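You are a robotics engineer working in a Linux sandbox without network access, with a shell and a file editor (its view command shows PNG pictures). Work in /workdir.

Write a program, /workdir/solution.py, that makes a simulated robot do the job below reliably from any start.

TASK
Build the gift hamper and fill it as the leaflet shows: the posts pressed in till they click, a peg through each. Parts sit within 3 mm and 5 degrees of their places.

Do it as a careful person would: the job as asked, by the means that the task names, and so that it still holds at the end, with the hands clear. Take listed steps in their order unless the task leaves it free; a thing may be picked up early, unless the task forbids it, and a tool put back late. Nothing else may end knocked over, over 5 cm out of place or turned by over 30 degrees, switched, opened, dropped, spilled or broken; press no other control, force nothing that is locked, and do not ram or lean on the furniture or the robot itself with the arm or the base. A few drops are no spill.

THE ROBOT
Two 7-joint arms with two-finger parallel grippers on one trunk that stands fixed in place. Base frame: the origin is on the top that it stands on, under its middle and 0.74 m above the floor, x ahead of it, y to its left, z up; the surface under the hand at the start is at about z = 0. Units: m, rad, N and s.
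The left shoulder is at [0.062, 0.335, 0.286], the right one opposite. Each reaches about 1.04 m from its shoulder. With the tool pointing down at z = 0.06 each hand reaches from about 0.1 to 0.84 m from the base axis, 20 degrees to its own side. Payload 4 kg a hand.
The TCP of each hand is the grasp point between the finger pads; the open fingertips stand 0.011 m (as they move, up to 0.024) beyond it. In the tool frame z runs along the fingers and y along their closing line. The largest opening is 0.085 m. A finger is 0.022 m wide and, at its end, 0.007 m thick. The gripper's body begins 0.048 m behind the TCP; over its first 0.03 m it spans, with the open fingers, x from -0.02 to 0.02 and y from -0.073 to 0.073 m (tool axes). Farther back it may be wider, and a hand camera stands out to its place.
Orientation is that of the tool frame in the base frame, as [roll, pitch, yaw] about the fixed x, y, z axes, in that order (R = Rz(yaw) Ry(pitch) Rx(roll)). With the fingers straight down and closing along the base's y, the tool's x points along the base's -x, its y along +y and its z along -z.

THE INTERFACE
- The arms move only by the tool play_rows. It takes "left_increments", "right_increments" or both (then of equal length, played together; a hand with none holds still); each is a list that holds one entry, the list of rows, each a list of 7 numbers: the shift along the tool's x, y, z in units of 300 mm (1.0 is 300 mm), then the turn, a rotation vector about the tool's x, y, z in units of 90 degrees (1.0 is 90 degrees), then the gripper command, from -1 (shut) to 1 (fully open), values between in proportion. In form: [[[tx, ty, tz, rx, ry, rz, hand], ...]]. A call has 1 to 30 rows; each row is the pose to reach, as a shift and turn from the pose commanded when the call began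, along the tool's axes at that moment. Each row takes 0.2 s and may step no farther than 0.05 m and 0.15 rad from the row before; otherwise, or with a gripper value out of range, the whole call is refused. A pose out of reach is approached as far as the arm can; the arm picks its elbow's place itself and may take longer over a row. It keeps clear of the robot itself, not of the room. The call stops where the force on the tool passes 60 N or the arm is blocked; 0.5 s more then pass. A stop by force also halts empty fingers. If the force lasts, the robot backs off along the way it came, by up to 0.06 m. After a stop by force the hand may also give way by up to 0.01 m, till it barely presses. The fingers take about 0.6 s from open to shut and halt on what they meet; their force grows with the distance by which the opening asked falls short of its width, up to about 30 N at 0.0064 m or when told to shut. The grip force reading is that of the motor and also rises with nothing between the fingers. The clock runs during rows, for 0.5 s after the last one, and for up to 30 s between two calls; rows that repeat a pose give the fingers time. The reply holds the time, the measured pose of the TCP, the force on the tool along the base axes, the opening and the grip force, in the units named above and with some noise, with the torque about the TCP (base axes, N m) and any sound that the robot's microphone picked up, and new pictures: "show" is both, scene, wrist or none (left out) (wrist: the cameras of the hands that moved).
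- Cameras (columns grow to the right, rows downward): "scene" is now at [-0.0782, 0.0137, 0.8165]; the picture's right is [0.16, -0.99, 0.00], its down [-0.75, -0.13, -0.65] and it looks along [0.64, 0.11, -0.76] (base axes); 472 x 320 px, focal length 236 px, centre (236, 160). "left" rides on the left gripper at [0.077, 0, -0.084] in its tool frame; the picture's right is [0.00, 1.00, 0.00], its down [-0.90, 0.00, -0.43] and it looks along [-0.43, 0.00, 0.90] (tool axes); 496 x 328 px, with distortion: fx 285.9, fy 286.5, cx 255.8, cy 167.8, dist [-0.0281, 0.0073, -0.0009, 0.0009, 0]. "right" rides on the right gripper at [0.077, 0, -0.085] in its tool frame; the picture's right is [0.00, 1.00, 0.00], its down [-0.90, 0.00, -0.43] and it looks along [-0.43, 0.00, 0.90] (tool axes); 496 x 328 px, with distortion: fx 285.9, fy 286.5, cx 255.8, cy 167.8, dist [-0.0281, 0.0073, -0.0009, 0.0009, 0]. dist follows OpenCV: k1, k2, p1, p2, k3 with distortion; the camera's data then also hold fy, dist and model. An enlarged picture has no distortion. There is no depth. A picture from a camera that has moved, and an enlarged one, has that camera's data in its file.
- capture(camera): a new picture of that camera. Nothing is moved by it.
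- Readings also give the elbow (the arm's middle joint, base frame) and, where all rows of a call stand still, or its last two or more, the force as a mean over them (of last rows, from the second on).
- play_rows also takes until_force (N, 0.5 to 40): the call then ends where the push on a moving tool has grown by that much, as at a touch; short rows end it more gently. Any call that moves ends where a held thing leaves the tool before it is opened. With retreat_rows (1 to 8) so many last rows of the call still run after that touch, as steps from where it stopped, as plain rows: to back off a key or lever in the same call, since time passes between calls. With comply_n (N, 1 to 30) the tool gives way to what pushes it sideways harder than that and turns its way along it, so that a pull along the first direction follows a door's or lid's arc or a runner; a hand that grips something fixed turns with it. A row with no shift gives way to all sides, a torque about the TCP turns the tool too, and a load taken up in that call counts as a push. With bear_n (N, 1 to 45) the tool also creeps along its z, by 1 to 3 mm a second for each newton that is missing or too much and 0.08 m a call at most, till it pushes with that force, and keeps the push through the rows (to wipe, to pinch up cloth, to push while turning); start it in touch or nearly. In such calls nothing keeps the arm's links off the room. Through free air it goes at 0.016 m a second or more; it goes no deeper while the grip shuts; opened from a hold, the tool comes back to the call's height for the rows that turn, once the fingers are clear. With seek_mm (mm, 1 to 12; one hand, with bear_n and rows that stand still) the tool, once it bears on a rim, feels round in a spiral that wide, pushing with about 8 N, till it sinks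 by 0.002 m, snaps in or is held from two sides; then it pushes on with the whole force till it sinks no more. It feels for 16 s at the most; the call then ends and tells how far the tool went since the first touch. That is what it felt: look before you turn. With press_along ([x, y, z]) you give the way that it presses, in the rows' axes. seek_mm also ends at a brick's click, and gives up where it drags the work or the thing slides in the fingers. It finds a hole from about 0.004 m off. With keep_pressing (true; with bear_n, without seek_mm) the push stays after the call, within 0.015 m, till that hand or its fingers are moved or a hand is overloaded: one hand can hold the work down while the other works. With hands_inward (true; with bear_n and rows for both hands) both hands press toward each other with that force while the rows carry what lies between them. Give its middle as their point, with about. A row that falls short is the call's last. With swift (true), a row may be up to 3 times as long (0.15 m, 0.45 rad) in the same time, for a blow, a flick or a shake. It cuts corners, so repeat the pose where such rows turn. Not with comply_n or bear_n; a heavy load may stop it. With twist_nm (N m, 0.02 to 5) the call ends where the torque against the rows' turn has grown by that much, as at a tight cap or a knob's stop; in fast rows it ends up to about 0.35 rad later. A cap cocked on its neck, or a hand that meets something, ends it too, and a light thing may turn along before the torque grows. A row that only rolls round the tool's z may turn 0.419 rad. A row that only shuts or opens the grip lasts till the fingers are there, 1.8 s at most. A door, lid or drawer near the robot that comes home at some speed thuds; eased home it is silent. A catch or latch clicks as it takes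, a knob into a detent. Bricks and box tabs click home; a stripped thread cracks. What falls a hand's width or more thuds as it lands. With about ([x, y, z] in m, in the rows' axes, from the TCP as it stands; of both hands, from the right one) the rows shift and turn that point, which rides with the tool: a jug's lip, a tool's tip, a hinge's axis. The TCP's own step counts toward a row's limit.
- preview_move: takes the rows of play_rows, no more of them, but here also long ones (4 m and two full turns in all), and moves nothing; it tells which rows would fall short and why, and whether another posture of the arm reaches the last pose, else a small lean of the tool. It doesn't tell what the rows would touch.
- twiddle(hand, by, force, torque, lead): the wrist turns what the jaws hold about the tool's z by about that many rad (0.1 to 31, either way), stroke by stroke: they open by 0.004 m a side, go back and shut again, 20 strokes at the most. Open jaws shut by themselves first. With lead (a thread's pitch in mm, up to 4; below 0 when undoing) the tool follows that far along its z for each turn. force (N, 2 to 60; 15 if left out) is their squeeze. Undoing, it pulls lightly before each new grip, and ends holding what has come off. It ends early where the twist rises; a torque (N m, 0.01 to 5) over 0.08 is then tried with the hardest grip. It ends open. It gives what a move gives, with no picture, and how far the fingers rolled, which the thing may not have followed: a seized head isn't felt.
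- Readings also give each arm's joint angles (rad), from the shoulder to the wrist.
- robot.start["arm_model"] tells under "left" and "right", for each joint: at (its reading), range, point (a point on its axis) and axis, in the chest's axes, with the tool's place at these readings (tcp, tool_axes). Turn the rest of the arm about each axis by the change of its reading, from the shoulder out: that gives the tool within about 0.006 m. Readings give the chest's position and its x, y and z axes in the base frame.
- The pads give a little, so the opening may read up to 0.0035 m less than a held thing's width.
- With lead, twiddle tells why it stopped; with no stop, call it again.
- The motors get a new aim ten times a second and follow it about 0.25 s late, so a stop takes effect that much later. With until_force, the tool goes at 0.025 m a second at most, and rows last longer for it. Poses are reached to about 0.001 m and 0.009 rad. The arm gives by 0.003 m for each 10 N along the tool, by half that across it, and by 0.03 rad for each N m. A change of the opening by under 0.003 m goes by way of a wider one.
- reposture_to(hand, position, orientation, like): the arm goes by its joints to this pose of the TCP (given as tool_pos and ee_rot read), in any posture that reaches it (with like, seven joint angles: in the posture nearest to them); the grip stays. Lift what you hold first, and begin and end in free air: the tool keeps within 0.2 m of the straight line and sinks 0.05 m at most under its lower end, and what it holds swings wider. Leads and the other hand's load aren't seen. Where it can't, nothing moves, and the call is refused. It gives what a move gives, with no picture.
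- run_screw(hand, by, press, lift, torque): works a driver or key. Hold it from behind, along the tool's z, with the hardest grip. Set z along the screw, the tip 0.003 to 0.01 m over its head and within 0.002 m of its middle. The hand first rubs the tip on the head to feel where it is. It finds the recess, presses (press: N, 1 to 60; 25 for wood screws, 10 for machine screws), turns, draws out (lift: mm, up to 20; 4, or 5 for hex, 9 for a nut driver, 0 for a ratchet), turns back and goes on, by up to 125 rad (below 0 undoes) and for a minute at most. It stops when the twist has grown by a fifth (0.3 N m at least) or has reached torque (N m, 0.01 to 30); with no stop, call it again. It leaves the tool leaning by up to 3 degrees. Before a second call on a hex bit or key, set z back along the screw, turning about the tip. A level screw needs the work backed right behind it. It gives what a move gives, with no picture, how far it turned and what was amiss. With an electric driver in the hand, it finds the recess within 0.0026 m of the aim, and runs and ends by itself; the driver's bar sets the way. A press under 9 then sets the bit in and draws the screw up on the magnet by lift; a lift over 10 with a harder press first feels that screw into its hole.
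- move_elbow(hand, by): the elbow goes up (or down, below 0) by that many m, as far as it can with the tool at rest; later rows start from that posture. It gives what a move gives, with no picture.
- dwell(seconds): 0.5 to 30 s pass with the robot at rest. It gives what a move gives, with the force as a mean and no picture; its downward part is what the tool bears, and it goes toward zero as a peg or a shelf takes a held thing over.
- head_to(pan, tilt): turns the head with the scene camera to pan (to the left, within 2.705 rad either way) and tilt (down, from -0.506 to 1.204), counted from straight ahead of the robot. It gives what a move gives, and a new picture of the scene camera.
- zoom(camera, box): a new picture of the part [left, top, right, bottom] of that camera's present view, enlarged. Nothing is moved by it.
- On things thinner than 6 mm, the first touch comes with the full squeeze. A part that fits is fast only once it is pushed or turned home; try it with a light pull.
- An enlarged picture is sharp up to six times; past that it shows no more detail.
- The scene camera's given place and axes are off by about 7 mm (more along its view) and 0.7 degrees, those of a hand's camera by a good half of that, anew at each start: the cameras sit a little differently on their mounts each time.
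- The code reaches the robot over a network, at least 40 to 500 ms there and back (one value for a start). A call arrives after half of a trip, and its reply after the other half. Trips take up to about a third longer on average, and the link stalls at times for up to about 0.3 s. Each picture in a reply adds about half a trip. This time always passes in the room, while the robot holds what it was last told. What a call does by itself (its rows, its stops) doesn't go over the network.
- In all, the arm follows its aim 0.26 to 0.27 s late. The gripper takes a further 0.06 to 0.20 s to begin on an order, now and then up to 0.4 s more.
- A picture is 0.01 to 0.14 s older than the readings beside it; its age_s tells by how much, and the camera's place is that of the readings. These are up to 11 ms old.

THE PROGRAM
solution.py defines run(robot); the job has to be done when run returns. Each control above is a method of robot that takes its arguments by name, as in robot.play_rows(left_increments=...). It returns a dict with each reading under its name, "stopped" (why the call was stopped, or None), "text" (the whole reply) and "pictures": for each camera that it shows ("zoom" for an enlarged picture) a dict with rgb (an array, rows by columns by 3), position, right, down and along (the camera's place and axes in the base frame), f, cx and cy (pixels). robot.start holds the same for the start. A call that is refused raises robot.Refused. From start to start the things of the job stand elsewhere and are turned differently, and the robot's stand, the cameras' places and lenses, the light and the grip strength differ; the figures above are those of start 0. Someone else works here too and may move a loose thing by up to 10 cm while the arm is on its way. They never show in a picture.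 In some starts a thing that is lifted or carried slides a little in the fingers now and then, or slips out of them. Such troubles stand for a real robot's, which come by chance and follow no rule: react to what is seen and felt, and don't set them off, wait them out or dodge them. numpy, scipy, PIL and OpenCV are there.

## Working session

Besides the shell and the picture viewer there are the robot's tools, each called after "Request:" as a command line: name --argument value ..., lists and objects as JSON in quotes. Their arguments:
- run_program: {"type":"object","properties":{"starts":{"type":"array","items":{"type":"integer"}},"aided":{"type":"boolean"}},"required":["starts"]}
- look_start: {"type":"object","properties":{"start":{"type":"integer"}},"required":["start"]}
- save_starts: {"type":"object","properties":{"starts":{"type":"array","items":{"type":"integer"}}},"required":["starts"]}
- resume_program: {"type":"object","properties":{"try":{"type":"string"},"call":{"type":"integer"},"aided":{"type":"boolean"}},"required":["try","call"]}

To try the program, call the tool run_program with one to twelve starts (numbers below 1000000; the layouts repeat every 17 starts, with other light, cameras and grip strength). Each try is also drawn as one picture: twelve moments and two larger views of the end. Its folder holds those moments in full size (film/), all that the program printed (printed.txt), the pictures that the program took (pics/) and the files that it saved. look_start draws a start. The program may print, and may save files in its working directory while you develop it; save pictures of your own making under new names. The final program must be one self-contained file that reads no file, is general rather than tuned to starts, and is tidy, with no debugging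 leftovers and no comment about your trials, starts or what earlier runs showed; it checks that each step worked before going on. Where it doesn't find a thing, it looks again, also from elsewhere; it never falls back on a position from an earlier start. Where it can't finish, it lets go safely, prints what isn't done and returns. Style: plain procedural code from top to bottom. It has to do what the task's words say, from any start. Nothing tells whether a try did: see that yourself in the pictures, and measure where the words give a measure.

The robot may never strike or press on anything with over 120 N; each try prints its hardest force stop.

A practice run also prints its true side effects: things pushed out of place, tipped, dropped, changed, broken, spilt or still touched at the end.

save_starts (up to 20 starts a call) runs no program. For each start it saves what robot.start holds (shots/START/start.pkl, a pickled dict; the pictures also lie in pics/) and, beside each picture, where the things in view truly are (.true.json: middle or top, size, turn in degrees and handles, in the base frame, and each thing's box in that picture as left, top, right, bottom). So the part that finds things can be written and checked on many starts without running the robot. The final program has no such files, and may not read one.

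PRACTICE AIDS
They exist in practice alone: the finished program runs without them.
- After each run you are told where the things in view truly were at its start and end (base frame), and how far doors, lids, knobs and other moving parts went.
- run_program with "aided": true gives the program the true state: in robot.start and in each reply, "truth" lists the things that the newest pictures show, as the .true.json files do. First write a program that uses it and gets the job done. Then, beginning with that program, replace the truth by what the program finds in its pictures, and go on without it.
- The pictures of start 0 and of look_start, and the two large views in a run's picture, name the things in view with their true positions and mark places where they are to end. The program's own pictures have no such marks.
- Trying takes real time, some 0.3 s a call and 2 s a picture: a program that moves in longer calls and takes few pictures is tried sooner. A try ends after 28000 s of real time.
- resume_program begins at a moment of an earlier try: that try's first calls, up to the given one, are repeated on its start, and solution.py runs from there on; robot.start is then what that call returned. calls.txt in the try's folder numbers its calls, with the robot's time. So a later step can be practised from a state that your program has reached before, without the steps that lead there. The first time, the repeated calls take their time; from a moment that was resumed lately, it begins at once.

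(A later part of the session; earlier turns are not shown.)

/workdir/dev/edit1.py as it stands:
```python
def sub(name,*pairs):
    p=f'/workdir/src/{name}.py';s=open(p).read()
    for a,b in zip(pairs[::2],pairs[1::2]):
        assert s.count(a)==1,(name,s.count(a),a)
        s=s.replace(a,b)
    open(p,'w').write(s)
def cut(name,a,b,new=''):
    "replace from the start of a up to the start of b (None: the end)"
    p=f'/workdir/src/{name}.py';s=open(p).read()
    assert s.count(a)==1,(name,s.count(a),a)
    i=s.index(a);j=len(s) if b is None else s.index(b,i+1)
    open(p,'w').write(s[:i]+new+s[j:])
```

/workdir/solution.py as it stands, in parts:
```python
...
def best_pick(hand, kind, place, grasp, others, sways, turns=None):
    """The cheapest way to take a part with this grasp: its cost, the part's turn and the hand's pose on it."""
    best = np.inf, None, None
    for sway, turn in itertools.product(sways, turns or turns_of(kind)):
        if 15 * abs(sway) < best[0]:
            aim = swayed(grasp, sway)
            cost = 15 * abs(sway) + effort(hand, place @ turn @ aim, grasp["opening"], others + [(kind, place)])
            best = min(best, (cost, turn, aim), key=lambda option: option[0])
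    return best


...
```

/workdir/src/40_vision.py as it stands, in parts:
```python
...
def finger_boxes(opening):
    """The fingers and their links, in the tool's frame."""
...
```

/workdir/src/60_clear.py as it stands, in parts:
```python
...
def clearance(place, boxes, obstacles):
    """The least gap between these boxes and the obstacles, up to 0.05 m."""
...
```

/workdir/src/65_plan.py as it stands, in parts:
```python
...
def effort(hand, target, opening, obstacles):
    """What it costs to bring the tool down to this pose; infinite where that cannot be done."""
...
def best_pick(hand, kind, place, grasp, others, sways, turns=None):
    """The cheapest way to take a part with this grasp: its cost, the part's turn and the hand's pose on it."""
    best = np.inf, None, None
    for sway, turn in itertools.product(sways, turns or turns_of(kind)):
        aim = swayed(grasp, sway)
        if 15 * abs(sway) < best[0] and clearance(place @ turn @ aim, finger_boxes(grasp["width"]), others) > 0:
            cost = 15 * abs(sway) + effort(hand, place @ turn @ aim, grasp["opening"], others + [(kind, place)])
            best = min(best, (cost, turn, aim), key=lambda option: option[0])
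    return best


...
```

```bash
cd /workdir && cat src/80_handle.py
```

```text
# ---------------------------------------------------------------- taking and putting down

def line_up(robot, hand, target, points, tolerance, way=UP):
    """Moves to the target till these points of the tool's frame are in their places, seen along the way."""
    for attempt in range(10):
        shift_to(robot, hand, between(tool(hand), target, 0.7 if attempt else 1))
        miss = norm(np.cross(apply(tool(hand), points) - apply(target, points), way), 1).max()
        if miss < tolerance * (1 + attempt / 6):
            break
    if miss > 0.003:
        raise Setback("the hand could not be lined up")


def feel(robot, hand, shift, force, step=0.002):
    """Moves by the shift, gently, till it meets this force; tells whether it did."""
    rows = line(tool(hand), moved(tool(hand), shift), max(step, norm(shift) / 28))
    return bool(play(robot, hand, rows, until_force=force)["stopped"])


def seek(robot, hand, way, width=2):
    """Feels round on a rim till the held part sinks in."""
    along = (tool(hand)[:3, :3].T @ way).tolist()
    play(robot, hand, [tool(hand)] * 3, bear_n=8, press_along=along, seek_mm=width)


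def grip(robot, part, plan):
    """Comes up to the part, measuring it on the way, and shuts the fingers on it."""
    hand, kind = plan["hand"], part["kind"]
    part["pose"] = part["pose"] @ plan["turn"]
    aim = part["pose"] @ plan["aim"]
    out = -aim[:3, 2] if STATE[other_hand(hand)]["held"] else way_out(aim)
    tips = apply(aim, (0, 0, tip_length(plan["width"])))
    depth = min(0.03, ((apply(part["pose"], SHAPES[kind]["corners"]) - tips) @ out).max() + 0.011)
    set_opening(robot, hand, plan["opening"])
    travel(robot, hand, moved(aim, HOVER * out))
    sight(robot, hand, part, 0.004)
    shift_to(robot, hand, moved(part["pose"] @ plan["aim"], depth * out))
    sight(robot, hand, part, 0.0015)
    aim = part["pose"] @ plan["aim"]
    line_up(robot, hand, moved(aim, depth * out), [(0, 0, 0.02), (0.04, 0, 0.02)], 0.0007, out)
    if feel(robot, hand, (aim - tool(hand))[:3, 3] @ out * out, 5, 0.003):
        if (tool(hand) - aim)[:3, 3] @ out > 0.003:
            give_up_grip(robot, part, plan, out, f"the fingers met something before the {kind}")
        shift_to(robot, hand, moved(tool(hand), 0.0008 * out))
    set_opening(robot, hand, 0.0)
    if not -0.004 < reading(hand, "opening") - plan["width"] < 0.004 or reading(hand, "opening") < 0.002:
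        give_up_grip(robot, part, plan, out, f"the fingers did not close on the {kind}")
    in_hand = inverse(plan["pose"])
    in_hand[[0, 2], 3] += (inverse(tool(hand)) @ aim)[[0, 2], 3]
    STATE[hand].update({"held": part, "in hand": in_hand, "settled": in_hand, "planned": in_hand, "width": plan["width"]})


def give_up_grip(robot, part, plan, out, reason):
    """Opens the fingers and draws them back; the part may not lie as it seemed to."""
    set_opening(robot, plan["hand"], plan["opening"])
    shift_to(robot, plan["hand"], moved(part["pose"] @ plan["aim"], HOVER * out))
    lose(part, part["pose"])
    raise Setback(reason)


def take(robot, part, plan):
    """Grips the part, lifts it and measures it in the hand."""
    hand = plan["hand"]
    if "meeting" in plan:
        take(robot, part, plan["pick"])
        return hand_over(robot, part, plan)
    grip(robot, part, plan)
    low, top = raised(tool(hand), 0.02), lifted(hand, tool(hand), tool(hand)[2, 3] + HOVER)
    follow(robot, hand, line(tool(hand), low, 0.007) + line(low, top, 0.015) + [top])
    sight_load(robot, hand)


def hand_over(robot, part, plan):
    """Holds the part out in the air for the other hand, which takes it over by its plan."""
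    giver = plan["pick"]["hand"]
    travel(robot, giver, holding_at(giver, plan["meeting"]))
    sight_load(robot, giver)
    part["pose"] = load_pose(giver)
    grip(robot, part, plan)
    STATE[giver]["held"], STATE["working"] = None, giver
    set_opening(robot, giver, STATE[giver]["width"] + SPARE)
    shift_to(robot, giver, tool(giver) @ pose((0, 0, -HOVER)))
    sight_load(robot, plan["hand"])


def let_go(robot, hand):
    """Opens the fingers a little and draws the hand up and away."""
    part = STATE[hand]["held"]
    part["pose"], STATE[hand]["held"] = load_pose(hand), None
    set_opening(robot, hand, STATE[hand]["width"] + RELEASE)
    low, top = raised(tool(hand), 0.02), lifted(hand, tool(hand), tool(hand)[2, 3] + HOVER)
    follow(robot, hand, line(tool(hand), low, 0.01) + line(low, top, 0.02))


def set_down(robot, hand, spot):
    """Puts the held part down on the table."""
    part = STATE[hand]["held"]
    travel(robot, hand, raised(holding_at(hand, spot), 0.04))
    try:
        sight_load(robot, hand)
        height = 0.011
    except Setback:
        height = 0.04
    shift_to(robot, hand, raised(holding_at(hand, spot), height))
    feel(robot, hand, -(height + 0.004) * UP, 3, 0.0015)
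    let_go(robot, hand)
    part["pose"] = moved(spot, (part["pose"] - spot)[:3, 3] * (1, 1, 0))


def carrying_cost(hand, goals):
    """The cost of bringing the held part to these poses, as it now lies in the fingers."""
    return put_cost(hand, goals, {"pose": inverse(STATE[hand]["in hand"]), "width": STATE[hand]["width"]}, scenery())


def put_aside(robot, hand):
    """Sets the held part down on a free spot, or where it came from: upright, if the hand's hold allows that."""
    part, others = STATE[hand]["held"], scenery()
    kind, grasp = part["kind"], inverse(STATE[hand]["in hand"])
    for rest, (margin, limit) in itertools.product(RESTS, ((0.03, 1.5), (0.008, 5))):
        turns = [turn for turn in turns_of(kind) if from_above(rest @ turn @ grasp)]
        spots = free_spots(kind, load_pose(hand), others, rest, margin) if turns else []
        if underside(kind, part["pose"]) < 0.001 and part["pose"][2, :3] @ rest[2, :3] > 0.999:
            spots.append(part["pose"])
        for spot, turn in itertools.product(spots, turns):
            if carrying_cost(hand, [raised(spot @ turn, 0.002)]) < limit:
                return set_down(robot, hand, spot @ turn)
    raise Setback(f"there is no room to put the {kind} down")


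# ---------------------------------------------------------------- seating

GROOVE_PLAY, BEVEL = 0.0005, 0.0019  # of a divider: how far it can shift in its grooves, and how high its bevel is
WALLS = np.array([77, 59, 0]) * MM  # the middles of a tray's walls, from its own


def stand_off(job):
    """The shift that keeps a post well off the trays while it comes down beside them."""
    return (job["kind"] == "post") * 0.25 * (seat_of(job) - hamper())[:3, 3] * (1, 1, 0)


def goals_of(job):
    """The poses through which the part is led at the end, in the base frame."""
    seat, way = raised(seat_of(job), job["drop"]), hamper()[:3, :3] @ job["along"]
    if job["kind"] == "peg":
        return [moved(seat, -way * part * job["way"]) for part in (1, 0.5, 0)]
    return [moved(seat, stand_off(job) + 0.02 * UP)] * (job["kind"] == "post") + [seat]


def aim_at_seat(robot, hand, job, views):
    """Brings the held part just before its seat, or a divider over the rim beside it; returns the seat's pose."""
    kind, way = job["kind"], hamper()[:3, :3] @ job["along"]
    before = pose(-way * job["way"] + (0.008 * seat_of(job)[:3, 1] + 0.009 * UP if "divider" in kind else -0.0015 * way))
    for move, aside in ((travel, 0.035 * UP + stand_off(job)), (shift_to, 0.003 * UP + stand_off(job) / 6)):
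        slid = differ(STATE[hand]["in hand"], STATE[hand]["planned"], 0.004, 0.06)
        if slid and carrying_cost(hand, [raised(goal, 0.001) for goal in goals_of(job)]) == np.inf:
            raise Setback(f"the {kind} has slid too far in the fingers")
        move(robot, hand, moved(holding_at(hand, before @ seat_of(job)), aside))
        views = views + [sight_load(robot, hand)]
    sight_hamper(views, 0.001)
    seat = sight_seat(views, job)
    tolerance = 0.0007 if any(word in kind for word in ("jar", "bar", "peg", "divider")) else 0.0004
    line_up(robot, hand, holding_at(hand, before @ seat), load_corners(hand), tolerance, way)
    return seat


def way_left(hand, job, seat):
    """How far the held part still is from where it is to be let go."""
    return (seat - load_pose(hand))[:3, 3] @ hamper()[:3, :3] @ job["along"] - job["drop"]


def enter(robot, hand, job, seat, may_seek):
    """Pushes the held part a little way past the rim; tells whether it went in."""
    way, rim = hamper()[:3, :3] @ job["along"], job["way"] - job["drop"]
    feel(robot, hand, way * (way_left(hand, job, seat) - rim + 0.0035), 3, 0.001)
    early = way_left(hand, job, seat) - rim
    if early > -0.0015 and may_seek:
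        seek(robot, hand, way)
    if way_left(hand, job, seat) - rim < min(early, 0) - 0.0015 or early < -0.0015:
        return True
    if 0.001 < early < 0.012:  # met so soon, the part has slid down in the fingers
        STATE[hand]["settled"] = inverse(tool(hand)) @ moved(load_pose(hand), early * way)
    return False


def square_up(robot, hand, job, seat):
    """Presses a divider on a wall that runs beside its grooves, which levels it in the fingers and tells its height."""
    rim, across = raised(seat, job["way"]), job["seat"][:3, 1]
    walls = [rim @ pose((0, across @ (side * WALLS - job["seat"][:3, 3]), 0.001)) for side in (-1, 1)]
    wall = min(walls, key=lambda wall: carrying_cost(hand, [wall]) + apart(wall, rim)[0])
    travel(robot, hand, holding_at(hand, raised(wall, 0.012)))
    line_up(robot, hand, holding_at(hand, raised(wall, 0.012)), load_corners(hand), 0.0009)
    if not feel(robot, hand, -0.024 * UP, 7, 0.0007):
        raise Setback("the divider did not meet the rim")
    on_rim = flat(*load_pose(hand)[:2, 3], rim[2, 3], yaw_of(load_pose(hand)))
    STATE[hand]["in hand"] = STATE[hand]["settled"] = inverse(tool(hand)) @ on_rim
    for place in (on_rim, rim):
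        shift_to(robot, hand, holding_at(hand, raised(place, 0.007)))


def thread(robot, hand, job, seat):
    """Tries a divider on its grooves, too lightly to swing it in the fingers, till both its ends go in freely.
    Its lower edges are bevelled, so the depth at which it is stopped tells how far it is from the grooves."""
    square_up(robot, hand, job, seat)
    reach, rim = SHAPES[job["kind"]]["corners"][:, 0].max(), raised(seat, job["way"])
    guesses = np.random.default_rng(0).normal(size=(8000, 4)) * (0.0008, 0.0008, 0.0003, 0.004)  # x, y, z, yaw
    weights = np.ones(len(guesses))
    for _ in range(14):
        x, y, _, yaw = np.average(guesses, 0, weights)
        line_up(robot, hand, holding_at(hand, rim @ flat(x, y, 0.001, yaw)), load_corners(hand), 0.0005)
        stopped = feel(robot, hand, ((rim - load_pose(hand))[2, 3] - 0.005) * UP, 1.5, 0.0003)
        at = inverse(rim) @ load_pose(hand)
        if at[2, 3] < -0.0028:
            return True
        along, across, depth, turn = (guesses - (*at[:3, 3], yaw_of(at))).T
        overlap = np.maximum(np.abs(along), np.abs(across) + np.abs(turn) * reach) - GROOVE_PLAY
        weights *= 0.03 + stopped * (overlap > 0) * np.exp(-0.5 * ((depth - np.maximum(0, BEVEL - overlap)) / 0.0003) ** 2)
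    return False


def push_home(robot, hand, job, seat):
    """Pushes the held part on till it is in its seat or is stopped."""
    kind, way = job["kind"], hamper()[:3, :3] @ job["along"]
    beyond = 0 if job["drop"] or kind == "peg" else 0.0015
    for attempt in range(4 if kind in ("peg", "rail", "post") else 1):
        if attempt % 2:
            seek(robot, hand, way)
        feel(robot, hand, way * (way_left(hand, job, seat) + beyond), 3.5 if "divider" in kind else 6)
        if way_left(hand, job, seat) < (0.004 if kind == "post" else 0.0015):
            break


def ease_in(robot, hand):
    """Slides a tray or the lid toward its lower side, while it hangs on one rim and has swung in the fingers."""
    for _ in range(3):
        sight_load(robot, hand)
        slope = load_pose(hand)[:3, 2] * (1, 1, 0)
        if norm(slope) < 0.012:
            break
        feel(robot, hand, 0.0015 * unit(slope), 4, 0.0005)
        feel(robot, hand, -0.004 * UP, 6, 0.001)


def seat_part(robot, hand, job, views):
    """Brings the held part into its seat and lets go; tells whether it was felt to get all the way."""
    kind, way = job["kind"], hamper()[:3, :3] @ job["along"]
    for attempt in range(5):
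        seat = aim_at_seat(robot, hand, job, views)
        start, may_seek = tool(hand), attempt > 1 or kind == "post"
        if thread(robot, hand, job, seat) if "divider" in kind else enter(robot, hand, job, seat, may_seek):
            push_home(robot, hand, job, seat)
            if nests(job):
                ease_in(robot, hand)
            # Drawn back, a divider that has caught in its grooves would lift the tray.
            if way_left(hand, job, seat) < min(0.01, 0.45 * job["way"]) or "divider" in kind:
                break
        if attempt > 3 and nests(job):
            break  # a tray or the lid is safe on the rim, and can be taken from there afresh
        back = 0.008 if kind == "peg" else 0.02
        shift_to(robot, hand, moved(tool(hand), way * ((start - tool(hand))[:3, 3] @ way - back)))
    else:
        raise Setback(f"the {kind} did not go in")
    if kind == "post" and not STATE["clicked"]:
        feel(robot, hand, way * 0.01, 28, 0.001)
    home = way_left(hand, job, seat) < 0.0015
    let_go(robot, hand)
    return home


def press_on(robot, point, yaws, force, travel_most, drag=np.zeros(3)):
    """Presses down on a point with the shut fingertips, by so far at most, and drags it if asked to;
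    returns the height that they got to."""
    options = [(max(effort(hand, moved(target, shift + 0.008 * UP), 0.0, scenery()) for shift in (0, drag / 2, drag))
                + 3 * lean, hand, target) for hand in HANDS for yaw in yaws for lean in (0, 0.15, 0.3)
               for target in [pointing_down(point, yaw, lean) @ pose((0, 0, -tip_length(0.0)))]]
    cost, hand, target = min(options, key=lambda option: option[0])
    if cost == np.inf:
        raise Setback("no hand can press there")
    set_opening(robot, hand, 0.0)
    travel(robot, hand, raised(target, 0.03))
    line_up(robot, hand, raised(target, 0.008), [(0, 0, 0.02)], 0.0008)
    touched = feel(robot, hand, -0.008 * UP - travel_most * UP, force, 0.001)
    reached = point[2] + (tool(hand) - target)[2, 3]
    if touched and drag.any():
        rows = line(tool(hand), moved(tool(hand), drag), max(0.001, norm(drag) / 23))
        play(robot, hand, [tool(hand)] * 3 + rows + rows[-1:], bear_n=force, press_along=(-tool(hand)[2, :3]).tolist())
    shift_to(robot, hand, raised(tool(hand), point[2] + 0.03 - reached))
    return reached


def slide_clear(robot, part):
    """Slides a part that no hand can take to where one can, with the fingertips on its top."""
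    kind, place = part["kind"], part["pose"]
    shift = best_slide(kind, place, scenery(part))
    if shift is not None:
        top = np.r_[middle_of(kind, place)[:2], apply(place, SHAPES[kind]["corners"])[:, 2].max()]
        press_on(robot, top, yaw_of(place) + np.arange(8) * np.pi / 4, 6, top[2] - underside(kind, place), shift)
        part["pose"] = moved(place, shift)


def press_down(robot, part, job):
    """Presses a divider or the rail down, toward the end that is higher; tells whether it was felt to be home."""
    seat, slope = seat_of(job), part["pose"][2, 0]
    point = SHAPES[part["kind"]]["corners"].max(0) * UP + (np.clip(slope * 0.8, -0.035, 0.035), 0, 0)
    above = max(0, (apply(part["pose"], point) - apply(seat, point))[2])
    part["pose"] = raised(seat, above)
    reached = press_on(robot, apply(part["pose"], point), yaw_of(seat) + np.array([0, np.pi]), 10, above + 0.002)
    above = max(0, reached - apply(seat, point)[2])
    part["pose"] = raised(seat, above)
    return above < 0.0015


def centre_bar(robot, part, job):
    """Slides a bar to the middle of its compartment, with the fingertips on its top."""
    seat = seat_of(job)
    top, drag = apply(seat, SHAPES[part["kind"]]["face"] * UP), (seat - part["pose"])[:3, 3] * (1, 1, 0)
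    part["pose"] = moved(seat, -drag)
    press_on(robot, top - drag, yaw_of(seat) + np.array([0, np.pi]), 7, 0.005, drag)


def centre_peg(robot, part, job):
    """Grips a peg that is in its hole once more, and slides it to the middle."""
    seat, way = seat_of(job), hamper()[:3, 0]
    plan = best_plan("peg", part["pose"], [part["pose"], seat], scenery(part), turns=[np.eye(4)])
    if plan is None:
        raise Setback("the peg cannot be gripped again")
    grip(robot, part, plan)
    feel(robot, plan["hand"], way * ((seat - load_pose(plan["hand"]))[:3, 3] @ way), 15, 0.001)
    let_go(robot, plan["hand"])


def click_home(robot, part, job):
    """Presses on the post's top, unless it has clicked already."""
    if not STATE["clicked"]:
        reached = press_on(robot, apply(part["pose"], POST_TOP), yaw_of(hamper()) + np.arange(4) * np.pi / 2, 35, 0.016)
        if not STATE["clicked"] and reached > apply(seat_of(job), POST_TOP)[2] + 0.001:
            raise Setback("the post did not click home")
```

```bash
cd /workdir && cat src/90_main.py dev/tail.py dev/resume.sh dev/lg.sh
```

```text
# ---------------------------------------------------------------- the job

TRIES = 8


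def loose(kind):
    return [part for part in STATE["parts"] if part["kind"] == kind and not part["built"] and part["pose"] is not None]


def choose(robot, job):
    """A part for the step and the plan to take it by. If that helps, it is first set down elsewhere on the table;
    if it lies so that no hand can set it upright, it goes from hand to hand."""
    kind, goals = job["kind"], goals_of(job)
    sways = (0, 0.04, -0.04, 0.08, -0.08, 0.12, -0.12, 0.16, -0.16) if "divider" in kind else (0,)
    for attempt in range(3):
        parts = [part for part in loose(kind) if not lies_flat(kind, part["pose"])] or loose(kind)
        if not parts:
            raise Setback(f"no {kind} was found")
        plans = [(part, best_plan(kind, part["pose"], goals, scenery(part), sways)) for part in parts]
        part, plan = min(plans, key=lambda option: option[1]["cost"] if option[1] else 99 + option[0]["pose"][0, 3])
        if plan and (plan["cost"] < 2 or "divider" in kind or attempt):
            return part, plan
        picks = all_picks(kind, part["pose"], scenery(part))
        if not picks:
            slide_clear(robot, part)
            break
        spot, pick = best_detour(kind, part["pose"], picks, goals, scenery(part), plan["cost"] - 1 if plan else 20)
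        if pick:
            take(robot, part, pick)
            set_down(robot, pick["hand"], spot)
            continue
        plan = plan or best_exchange(kind, picks, goals, scenery(part))
        if plan is None:
            break
        if plan.get("direct", True):
            return part, plan
        take(robot, part, plan)
        put_aside(robot, plan["hand"])
    lose(part, part["pose"])  # it may not lie as it seemed to
    raise Setback(f"no way was found to bring the {kind} to its place")


def in_place(part, job):
    return miss_of(part, job) < (0.0018 if job["kind"] == "peg" else 0.0022)


def part_way_in(part, job):
    """Whether the part is in its place, or has entered it and needs only to be pushed on."""
    kind, offsets = job["kind"], offsets_of(part, job)
    if "bar" in kind:
        return norm(offsets, 1).max() < 0.009
    return in_place(part, job) or (
        any(word in kind for word in ("divider", "post", "rail", "peg"))
        and norm(np.cross(offsets, job["along"]), 1).max() < 0.004
        and np.abs(offsets @ job["along"]).max() < job["way"] - 0.001)


def fetch_and_seat(robot, job):
    """Brings a part into the step's seat; returns it, and whether it was felt to get all the way."""
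    part, plan = choose(robot, job)
    STATE["attempts"].append(plan)
    views = [overview(robot, plan["hand"], goals_of(job)[0] @ plan["pose"])]
    sight_hamper(views, 0.003)
    take(robot, part, plan)
    return part, seat_part(robot, plan["hand"], job, views)


def do_step(robot, job):
    """Seats the step's part, and checks that it sits in its place."""
    kind, STATE["clicked"] = job["kind"], False
    there = [part for part in loose(kind) if part_way_in(part, job) and not part.pop("stuck", False)]
    part, home = (there[0], in_place(there[0], job)) if there else fetch_and_seat(robot, job)
    for attempt in range(4):
        if not home and ("divider" in kind or kind == "rail"):
            home = press_down(robot, part, job)
        elif attempt and kind == "peg":
            centre_peg(robot, part, job)
        elif attempt and "bar" in kind:
            centre_bar(robot, part, job)
        elif attempt:
            break
        views = sight_seated(robot, part, job)
        if not part_way_in(part, job):
            break
        if kind == "post":
            click_home(robot, part, job)
        # A divider's height is felt better than it is seen.
        home = kind == "post" or in_place(part, job) or home and "divider" in kind and miss_of(part, job) < 0.006
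        if home:
            return add_to_hamper(part, job, views)
    part["stuck"] = kind != "peg" and "bar" not in kind
    raise Setback(f"the {kind} does not sit in its place")


def recover(robot, attempt):
    """Empties the hands and looks the table over again, each time from other places."""
    for hand in HANDS:
        if STATE[hand]["held"]:
            put_aside(robot, hand)
    survey(robot, LOOKOUTS[attempt % 2])


def begin(robot):
    """Finds the parts and takes the plinth as the hamper's base."""
    read_arms(robot.start)
    take_reply(robot.start)
    read_cameras(robot.start)
    STATE["parts"] = [new_part(kind) for kind in ["plinth", "rack"] + [job["kind"] for job in STEPS]]
    first_survey(robot)
    if missing_parts():
        survey(robot, LOOKOUTS[1])
    plinth = STATE["parts"][0]
    if plinth["pose"] is None:
        raise Setback("the plinth was not found")
    if plinth["pose"][:2, 0] @ (-1, 1) < 0:
        plinth["pose"] = plinth["pose"] @ flat(0, 0, 0, np.pi)
    plinth.update(built=True, seat=np.eye(4), play=np.eye(4))
    draw_hamper()


def persist(robot, job):
    """Tries a step till it has worked; tells whether it has."""
    STATE["attempts"] = []
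    for attempt in range(TRIES):
        try:
            if attempt:
                recover(robot, attempt - 1)
            do_step(robot, job)
            return True
        except (Setback, robot.Refused) as setback:
            print(f"Setback with the {job['kind']}: {setback}.")
    return False


def withdraw(robot):
    """Puts down what the hands still hold, and takes them away from the work."""
    for hand in HANDS:
        try:
            if STATE[hand]["held"]:
                put_aside(robot, hand)
            if STATE["working"] == hand:
                travel(robot, hand, PARKED[hand])
        except (Setback, robot.Refused) as setback:
            print(f"The {hand} hand could not withdraw: {setback}.")


def run(robot):
    STATE["working"] = None
    to_do = list(STEPS)
    try:
        begin(robot)
        while to_do and persist(robot, to_do[0]):
            to_do.pop(0)
    except (Setback, robot.Refused) as setback:
        print(f"The work could not begin: {setback}.")
    withdraw(robot)
    print("Not done: " + ", ".join(job["kind"] for job in to_do) + "." if to_do else "The hamper is built and filled.")


# ================= development instrumentation
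import pickle, traceback, time as _time
np.set_printoptions(suppress=True, linewidth=220)
_LOG = open("log.txt", "w"); _FITS = []; _N = [0]; _VIEWS = {}; _SNAP = {}; _CALLS = []; _HUNTS = []
def L(*a): print(*a, file=_LOG, flush=True)
def V6(d): return f"{(d[:3,3]*1000).round(2)} {(turn_of(d)*1000).round(1)}"
import zlib
_STREAM = open("stream.pkl", "wb")
def _out(name, key, value): _STREAM.write(pickle.dumps((name, key, zlib.compress(pickle.dumps(value), 1)))); _STREAM.flush()
class _Store:
    def __init__(s, name): s.name = name; s.keys = set()
    def __len__(s): return len(s.keys)
    def __setitem__(s, k, v): s.keys.add(k); _out(s.name, k, v)
    def append(s, v): s[len(s)] = v
    def setdefault(s, k, v):
        if k not in s.keys: s[k] = v
_FITS, _VIEWS, _SNAP, _CALLS, _HUNTS, _CHOICES = map(_Store, ("fits", "views", "snap", "calls", "hunts", "choices"))
def _light():
    d = {k: v for k, v in STATE.items() if k != "reply"}
    for h in HANDS: d[h] = {**d[h], "whole view": {**d[h]["whole view"], "image": np.zeros((*d[h]["whole view"]["image"].shape[:2], 1), np.uint8)}}
    return d
def _state(): return pickle.dumps(_light())
class _Proxy:
    def __init__(s, r): s.r = r; s.start = r.start; s.Refused = r.Refused
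    def __getattr__(s, name):
        def f(**k):
            h = k.get("hand") or k.get("camera") or ("left" if "left_increments" in k else "right")
            try: r = getattr(s.r, name)(**k)
            except s.r.Refused as e:
                L("   REFUSED", name, e); raise
            _N[0] += 1
            if name in ("zoom", "capture"): L(f"   #{_N[0]} {name} {h} {k.get('box')}"); return r
            rows = k.get(h + "_increments", [[]])[0]
            extra = [l for l in r["text"].split("\n") if l and not l.startswith(("left_", "right_", "chest", "head", "time", "left joints", "right joints"))]
            extra = [l.replace("the force on the tool changed by as much as was asked; the commanded pose now lies on the row's line, as far along as the tool got", "UF") for l in extra]
            _CALLS.append((name, k, {a: b for a, b in r.items() if a not in ("pictures", "text")}))
            opts = {a: (np.round(b, 2).tolist()) for a, b in k.items() if "incre" not in a and a not in ("hand", "like", "position", "orientation", "show")}
            if h in HANDS:
              L(f"   #{_N[0]} t={r['time']:.0f} {h[0]} {'n='+str(len(rows)) if rows else name}", opts or "", (np.array(r[h+'_tool_pos'])*1000).round(1), "F", r[h+"_force"], "T", r[h+"_ft_torque"], f"o={r[h+'_opening']*1000:.1f}/{r[h+'_grasp_force']:.0f} j3={r[h+'_joint angles'][2]:.2f}", *extra)
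            return r
        return f
_look = look
def look(robot, hand, *things):
    v = _look(robot, hand, *things); v["n"] = _N[0]
    _VIEWS[v["n"]] = {k: (x.astype(np.uint8) if k == "image" else x) for k, x in v.items()}
    return v
_fit = fit; _QUIET = [0]
def fit(kind, place, views, spread, others=(), frame=None):
    p, su = _fit(kind, place, views, spread, others, frame)
    if not _QUIET[0] and "n" in views[0]:
        cm = colour_match(kind, p, views[0], list(others)) if "colour" in SHAPES[kind] else 1
        L(f"  fit[{len(_FITS)}] {kind} v{[v['n'] for v in views]} su={su:.2f} col={cm:.2f} d={V6(inverse(place) @ p)} at {(p[:3,3]*1000).round(1)}")
        _FITS.append(dict(kind=kind, start=place, pose=p, views=[v["n"] for v in views], blockers=[v["blockers"] for v in views], others=list(others), spread=spread, frame=frame, shape=SHAPES[kind] if kind == "hamper" else None))
    return p, su
def _quiet(f):
    def g(*a, **k):
        _QUIET[0] += 1
        try: return f(*a, **k)
        finally: _QUIET[0] -= 1
    return g
detect, detect_dividers, fit_mounts, seat_camera, judge, find_hamper = map(_quiet, (detect, detect_dividers, fit_mounts, seat_camera, judge, find_hamper))
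def _traced(f):
    def g(*a, **k):
        L(" >", f.__name__, *[x["kind"] for x in a if isinstance(x, dict) and "kind" in x],
          *[f"{x['hand']} cost={x['cost']:.1f} open={x['opening']*1000:.0f} grasp={V6(x['pose'])}" for x in a if isinstance(x, dict) and "aim" in x], f"cpu {_time.process_time():.0f}")
        try: return f(*a, **k)
        except Setback as e:
            L(" ! SETBACK in", f.__name__, e); raise
    return g
for _n in ("take", "seat_part", "set_down", "let_go", "survey", "recover", "enter", "push_home", "aim_at_seat", "press_down", "centre_bar", "centre_peg", "press_on", "take_off", "put_aside", "choose", "overview", "click_home", "withdraw",
           "ease_in", "hunt", "hand_over", "thread", "square_up", "turn_upright", "look_round"):
    if _n in globals(): globals()[_n] = _traced(globals()[_n])
_line_up = line_up
def line_up(robot, hand, target, *a):
    _line_up(robot, hand, target, *a)
    L("  lined up", V6(inverse(target) @ tool(hand)))
_sight_seated = sight_seated
def sight_seated(robot, part, job):
    v = _sight_seated(robot, part, job)
    L(f" SEATED {part['kind']} miss={miss_of(part, job)*1000:.1f}", V6(inverse(seat_of(job)) @ part["pose"]))
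    return v
_add = add_to_hamper
def add_to_hamper(part, job, views):
    _add(part, job, views)
    L(" PLAY", *[V6(p["play"]) for p in built("deep tray", "shallow tray", "lid")])
_sight_load = sight_load
def sight_load(robot, hand):
    b = STATE[hand]["in hand"]; v = _sight_load(robot, hand)
    L(f" LOAD moved {apart(b, STATE[hand]['in hand'])[0]*1000:.1f}mm {apart(b, STATE[hand]['in hand'])[1]*1000:.0f}mrad", V6(inverse(b) @ STATE[hand]["in hand"])); return v
_locate = locate
def locate(kind, views, region, known, hints):
    p, m = _locate(kind, views, region, known, hints)
    L(f" LOCATE[{len(_HUNTS)}] {kind} v{[v['n'] for v in views]} merit={m:.3f} middle {(middle_of(kind, p)*1000).round(1)} z-row {p[2,:3].round(2)}")
    _HUNTS.append(dict(kind=kind, views=[(v["n"], v["tool"]) for v in views], region=region, known=known, hints=hints, pose=p, merit=m, state=_state()))
    return p, m
_survey = survey
def survey(robot, lookouts):
    L("  missing before", [p["kind"] for p in STATE["parts"] if p["pose"] is None])
    _survey(robot, lookouts)
    L("  missing after", [p["kind"] for p in STATE["parts"] if p["pose"] is None])
_choose = choose
def choose(robot, job):
    _CHOICES.append((_N[0], job, _state())); return _choose(robot, job)
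_do_step = do_step
def do_step(robot, job):
    n = [j is job for j in ALL_STEPS].index(True)
    L(f"STEP {n} {job['kind']} call {_N[0]} cpu {_time.process_time():.0f}")
    _SNAP.setdefault(n, (_N[0], _state()))
    return _do_step(robot, job)
ALL_STEPS = list(STEPS)
_run = run
def run(robot):
    robot = _Proxy(robot)
    try:
        dev_run(robot) if "dev_run" in globals() else _run(robot)
    except Exception:
        L(traceback.format_exc()); print(traceback.format_exc()[-100:])
    import resource; L("END call", _N[0], "cpu", _time.process_time(), "peak MB", resource.getrusage(resource.RUSAGE_SELF).ru_maxrss // 1024)
    _out("state", None, _light())
#!/bin/bash
# usage: resume.sh RUN firststep laststep+1  -> builds solution.py, prints the call to resume from
cd /workdir
python3 - "$@" <<'P'
import sys
exec(open('/workdir/dev/off.py').read())
n,st=LOG(sys.argv[1])['snap'][int(sys.argv[2])]
open('/workdir/dev/resume.pkl','wb').write(st);print('call',n)
open('/workdir/dev/x3.py','w').write(f'''
STEPS = STEPS[{sys.argv[2]}:{sys.argv[3]}]
def begin(robot):
    STATE.update(pickle.load(open("/workdir/dev/resume.pkl", "rb"))); take_reply(robot.start); draw_hamper()
''')
P
./mk.sh dev/tail.py dev/x3.py "${@:4}"
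#!/bin/bash
# lg.sh run from_call to_call [width]: the log between two calls, without the simple fits
awk -v a=$2 -v b=$3 '/^ +#[0-9]+/{n=substr($1,2)+0} n>=a&&n<=b' /workdir/runs/$1/log.txt | grep -v zoom | sed "s/ j3=[-0-9.]*//; s/  */ /g; s/'until_force'/uf/; s/; the commanded pose is now the measured one//" | cut -c1-${4:-190}
```

```bash
cd /workdir && export OMP_NUM_THREADS=1 OPENBLAS_NUM_THREADS=1 && cat runs/024_start306/printed.txt; grep -n "STEP\|SETBACK\|choose" runs/024_start306/log.txt | tail -50 | cut -c1-170; cat dev/t33.py; cat dev/off.py
```

```text
Setback with the plain divider: the plain divider slipped out of the fingers.
Setback with the plain divider: no way was found to bring the plain divider to its place.
Setback with the plain divider: no way was found to bring the plain divider to its place.
Setback with the plain divider: no way was found to bring the plain divider to its place.
Setback with the plain divider: no way was found to bring the plain divider to its place.
Setback with the plain divider: no way was found to bring the plain divider to its place.
Setback with the plain divider: no way was found to bring the plain divider to its place.
Setback with the plain divider: no way was found to bring the plain divider to its place.
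Setback with the plain divider: no way was found to bring the plain divider to its place.
Not done: plain divider, red bar, green bar, blue bar, lid, post, post, rail, peg, peg.
32:STEP 0 deep tray call 31 cpu 33
33: > choose deep tray cpu 33
237:STEP 1 long divider call 114 cpu 39
238: > choose long divider cpu 39
332:STEP 2 short divider call 161 cpu 43
333: > choose short divider cpu 43
429:STEP 3 pale jar call 209 cpu 46
430: > choose pale jar cpu 46
505:STEP 4 dark jar call 241 cpu 50
506: > choose dark jar cpu 50
582:STEP 5 dark jar call 274 cpu 54
583: > choose dark jar cpu 54
658:STEP 6 pale jar call 306 cpu 57
659: > choose pale jar cpu 57
733:STEP 7 shallow tray call 337 cpu 61
734: > choose shallow tray cpu 61
826:STEP 8 plain divider call 383 cpu 65
827: > choose plain divider cpu 65
855: ! SETBACK in aim_at_seat the plain divider slipped out of the fingers
856: ! SETBACK in seat_part the plain divider slipped out of the fingers
893:STEP 8 plain divider call 421 cpu 85
894: > choose plain divider cpu 85
986:STEP 9 plain divider call 466 cpu 90
987: > choose plain divider cpu 90
988: ! SETBACK in choose no way was found to bring the plain divider to its place
1019:STEP 9 plain divider call 485 cpu 106
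1020: > choose plain divider cpu 106
1021: ! SETBACK in choose no way was found to bring the plain divider to its place
1055:STEP 9 plain divider call 507 cpu 127
1056: > choose plain divider cpu 127
1057: ! SETBACK in choose no way was found to bring the plain divider to its place
1090:STEP 9 plain divider call 528 cpu 147
1091: > choose plain divider cpu 147
1092: ! SETBACK in choose no way was found to bring the plain divider to its place
1126:STEP 9 plain divider call 550 cpu 168
1127: > choose plain divider cpu 168
1128: ! SETBACK in choose no way was found to bring the plain divider to its place
1161:STEP 9 plain divider call 571 cpu 187
1162: > choose plain divider cpu 187
1163: ! SETBACK in choose no way was found to bring the plain divider to its place
1197:STEP 9 plain divider call 593 cpu 208
1198: > choose plain divider cpu 208
1199: ! SETBACK in choose no way was found to bring the plain divider to its place
1232:STEP 9 plain divider call 614 cpu 226
1233: > choose plain divider cpu 226
1234: ! SETBACK in choose no way was found to bring the plain divider to its place
exec(open('/workdir/dev/off.py').read())
D=LOG(sys.argv[1]);n,job,st=D['choices'][int(sys.argv[2])];STATE.update(pickle.loads(st));take_reply(D['calls'][-1][2]);draw_hamper()
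part=loose(job['kind'])[0];kind=job['kind'];print(n,kind,part['pose'].round(3))
t=time.time();print(len(all_picks(kind,part['pose'],scenery(part))),time.time()-t)
t=time.time();s=best_slide(kind,part['pose'],scenery(part));print(s,time.time()-t)
if s is not None:
    p=moved(part['pose'],s);print(clearance(p,SHAPES[kind]['boxes'],scenery(part)),len(all_picks(kind,p,scenery(part))))
import pickle,glob,sys,time
for f in sorted(glob.glob('/workdir/src/*.py')): exec(compile(open(f).read(),f,'exec'))
np.set_printoptions(suppress=True,linewidth=200)
NAMES={'hamper plinth':'plinth','deep hamper tray':'deep tray','shallow hamper tray':'shallow tray','long notched divider':'long divider','short notched divider':'short divider','plain divider':'plain divider','small dark honey jar':'dark jar','small pale honey jar':'pale jar','red tea bar':'red bar','green tea bar':'green bar','blue tea bar':'blue bar','hamper lid':'lid','bamboo peg':'peg','hamper handle rail':'rail'}
def truepose(t):
    k=NAMES.get(t['name'],t['name'])
    return k,flat(t['centre'][0],t['centre'][1],t['foot_top_z'][0],np.radians(t['yaw']+(90 if 'bar' in k else 0)))
def oldview(h,pic):
    v=as_view(h,pic)
    if 'dist' in pic:
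        lens,plain=(np.array([[pic["f"],0,v['middle'][0]],[0,f,v['middle'][1]],[0,0,1]]) for f in (pic["fy"],pic["f"]))
        v['image']=cv2.undistort(v['image'],lens,np.array(pic["dist"]),None,plain)
    v['blockers']=blockers(h,v['tool']);return v
def load(s,run='010'):
    D=pickle.load(open(f'/workdir/runs/{run}_start{s}/log.pkl','rb'))
    read_arms(D['start']);take_reply(D['start']);read_cameras(D['start']);STATE['start']=D['start']
    for l in D['log']: l['view']=oldview(l['h'],l['pic'])
    return D['log'],[truepose(t) for t in D['truth']]
def overlay(view,parts,k=2,others=(),col=(255,0,255)):
    im=cv2.resize(np.clip(view['image'],0,255).astype(np.uint8)[...,::-1],None,fx=k,fy=k,interpolation=cv2.INTER_CUBIC)
    for i,(kind,p) in enumerate(parts):
        s=edge_samples(kind,p,view,list(others)+[q for j,q in enumerate(parts) if j!=i])
        for u in s['at']: cv2.circle(im,tuple(np.rint(((u+0.5)*k-0.5)*16).astype(int).tolist()),8,col,-1,cv2.LINE_AA,4)
    return im
import zlib,os
def LOG(run):
    "the log of a run, from stream.pkl or the older log.pkl"
    p=f'/workdir/runs/{run}/'
    if not os.path.exists(p+'stream.pkl'): return pickle.load(open(p+'log.pkl','rb'))
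    class Lazy(dict):
        def __getitem__(s,k): return pickle.loads(zlib.decompress(dict.__getitem__(s,k if k>=0 else len(s)+k)))
        def all(s): return [s[k] for k in s]
    D={k:Lazy() for k in ("fits","views","snap","calls","hunts","choices")};f=open(p+'stream.pkl','rb')
    while True:
        try: name,key,z=pickle.load(f)
        except Exception: break
        if name=='state': D['state']=pickle.loads(zlib.decompress(z))
        else: D[name][key]=z
    if 'state' not in D: D['state']=pickle.loads(D['snap'][max(D['snap'])][1])
    return D
```

```bash
cd /workdir && export OMP_NUM_THREADS=1 OPENBLAS_NUM_THREADS=1 && python3 - <<'E'
exec(open('/workdir/dev/edit1.py').read())
sub('65_plan','''        if 15 * abs(sway) < best[0] and clearance(place @ turn @ aim, finger_boxes(grasp["width"]), others) > 0:
            cost = 15 * abs(sway) + effort(hand, place @ turn @ aim, grasp["opening"], others + [(kind, place)])
            best = min(best, (cost, turn, aim), key=lambda option: option[0])
''','''        if 15 * abs(sway) < best[0]:
            cost = 15 * abs(sway) + effort(hand, place @ turn @ aim, grasp["opening"], others + [(kind, place)])
            if cost < best[0] and clearance(place @ turn @ aim, finger_boxes(grasp["width"]), others) > 0:
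                best = cost, turn, aim
''')
E
sed -i 's/"ease_in", "hunt",/"ease_in", "slide_clear", "hunt",/' dev/tail.py; time python3 dev/t33.py 024_start306 -1; dev/resume.sh 024_start306 9 10
```

```text
614 plain divider [[-0.277  0.     0.961  0.602]
 [ 0.961  0.     0.277  0.114]
 [-0.     1.    -0.     0.002]
 [ 0.     0.     0.     1.   ]]
0 6.175993919372559
[-0.02767285  0.09609482  0.        ] 64.05045509338379
0.0034525424677377403 24
call 466
real	1m16.909s
user	1m16.401s
sys	0m0.075s
```

Request:
resume_program --try "024_start306" --call 466

```text
start 306: the program ran to its end; ended at 1422 s after 243 calls; force stops 0; side effects: none; picture: runs/025_start306/film.png
truly, at the start (base frame, m): hamper plinth middle [0.512, 0.126, 0.008], turned 100.0 degrees; deep hamper tray middle [0.491, 0.374, 0.03], turned 106.0 degrees; shallow hamper tray middle [0.484, -0.096, 0.021], turned 86.0 degrees; long notched divider middle [0.654, 0.087, 0.02], turned 95.0 degrees; short notched divider middle [0.68, 0.089, 0.02], turned 95.0 degrees; plain divider middle [0.732, 0.094, 0.018], turned 95.0 degrees; plain divider middle [0.706, 0.092, 0.018], turned 95.0 degrees; small dark honey jar middle [0.663, 0.355, 0.021], turned 152.0 degrees; small dark honey jar middle [0.78, 0.431, 0.021], turned 68.0 degrees; small pale honey jar middle [0.675, 0.224, 0.021], turned -88.0 degrees; small pale honey jar middle [0.76, 0.31, 0.021], turned -124.0 degrees; red tea bar middle [0.706, 0.559, 0.012], turned -177.0 degrees; green tea bar middle [0.432, 0.561, 0.012], turned -17.0 degrees; blue tea bar middle [0.642, 0.46, 0.012], turned 3.0 degrees; hamper lid middle [0.549, -0.313, 0.014], turned -167.0 degrees; bamboo peg middle [0.699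, -0.253, 0.005], turned -108.0 degrees
truly, at the end (base frame, m): hamper plinth middle [0.512, 0.128, 0.008], turned 100.0 degrees; deep hamper tray middle [0.512, 0.128, 0.041], turned 100.0 degrees; shallow hamper tray middle [0.511, 0.128, 0.086], turned -80.0 degrees; long notched divider middle [0.512, 0.128, 0.035], turned 100.0 degrees; short notched divider middle [0.511, 0.128, 0.035], turned 10.0 degrees; plain divider middle [0.516, 0.104, 0.087], turned -170.0 degrees; plain divider middle [0.508, 0.153, 0.087], turned -170.0 degrees; small dark honey jar middle [0.476, 0.159, 0.041], turned -175.0 degrees; small dark honey jar middle [0.545, 0.096, 0.041], turned 78.0 degrees; small pale honey jar middle [0.491, 0.085, 0.041], turned -77.0 degrees; small pale honey jar middle [0.531, 0.17, 0.041], turned -113.0 degrees; red tea bar middle [0.706, 0.559, 0.012], turned -177.0 degrees; green tea bar middle [0.432, 0.561, 0.012], turned -17.0 degrees; blue tea bar middle [0.642, 0.46, 0.012], turned 3.0 degrees; hamper lid middle [0.549, -0.313, 0.014], turned -167.0 degrees; bamboo peg middle [0.699, -0.253, 0.005], turned -108.0 degrees
Setback with the plain divider: no way was found to bring the plain divider to its place.
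Setback with the plain divider: no way was found to bring the plain divider to its place.
Setback with the plain divider: no way was found to bring the plain divider to its place.
Setback with the plain divider: no way was found to bring the plain divider to its place.
Setback with the plain divider: the fingers did not close on the plain divider.
The hamper is built and filled.
```

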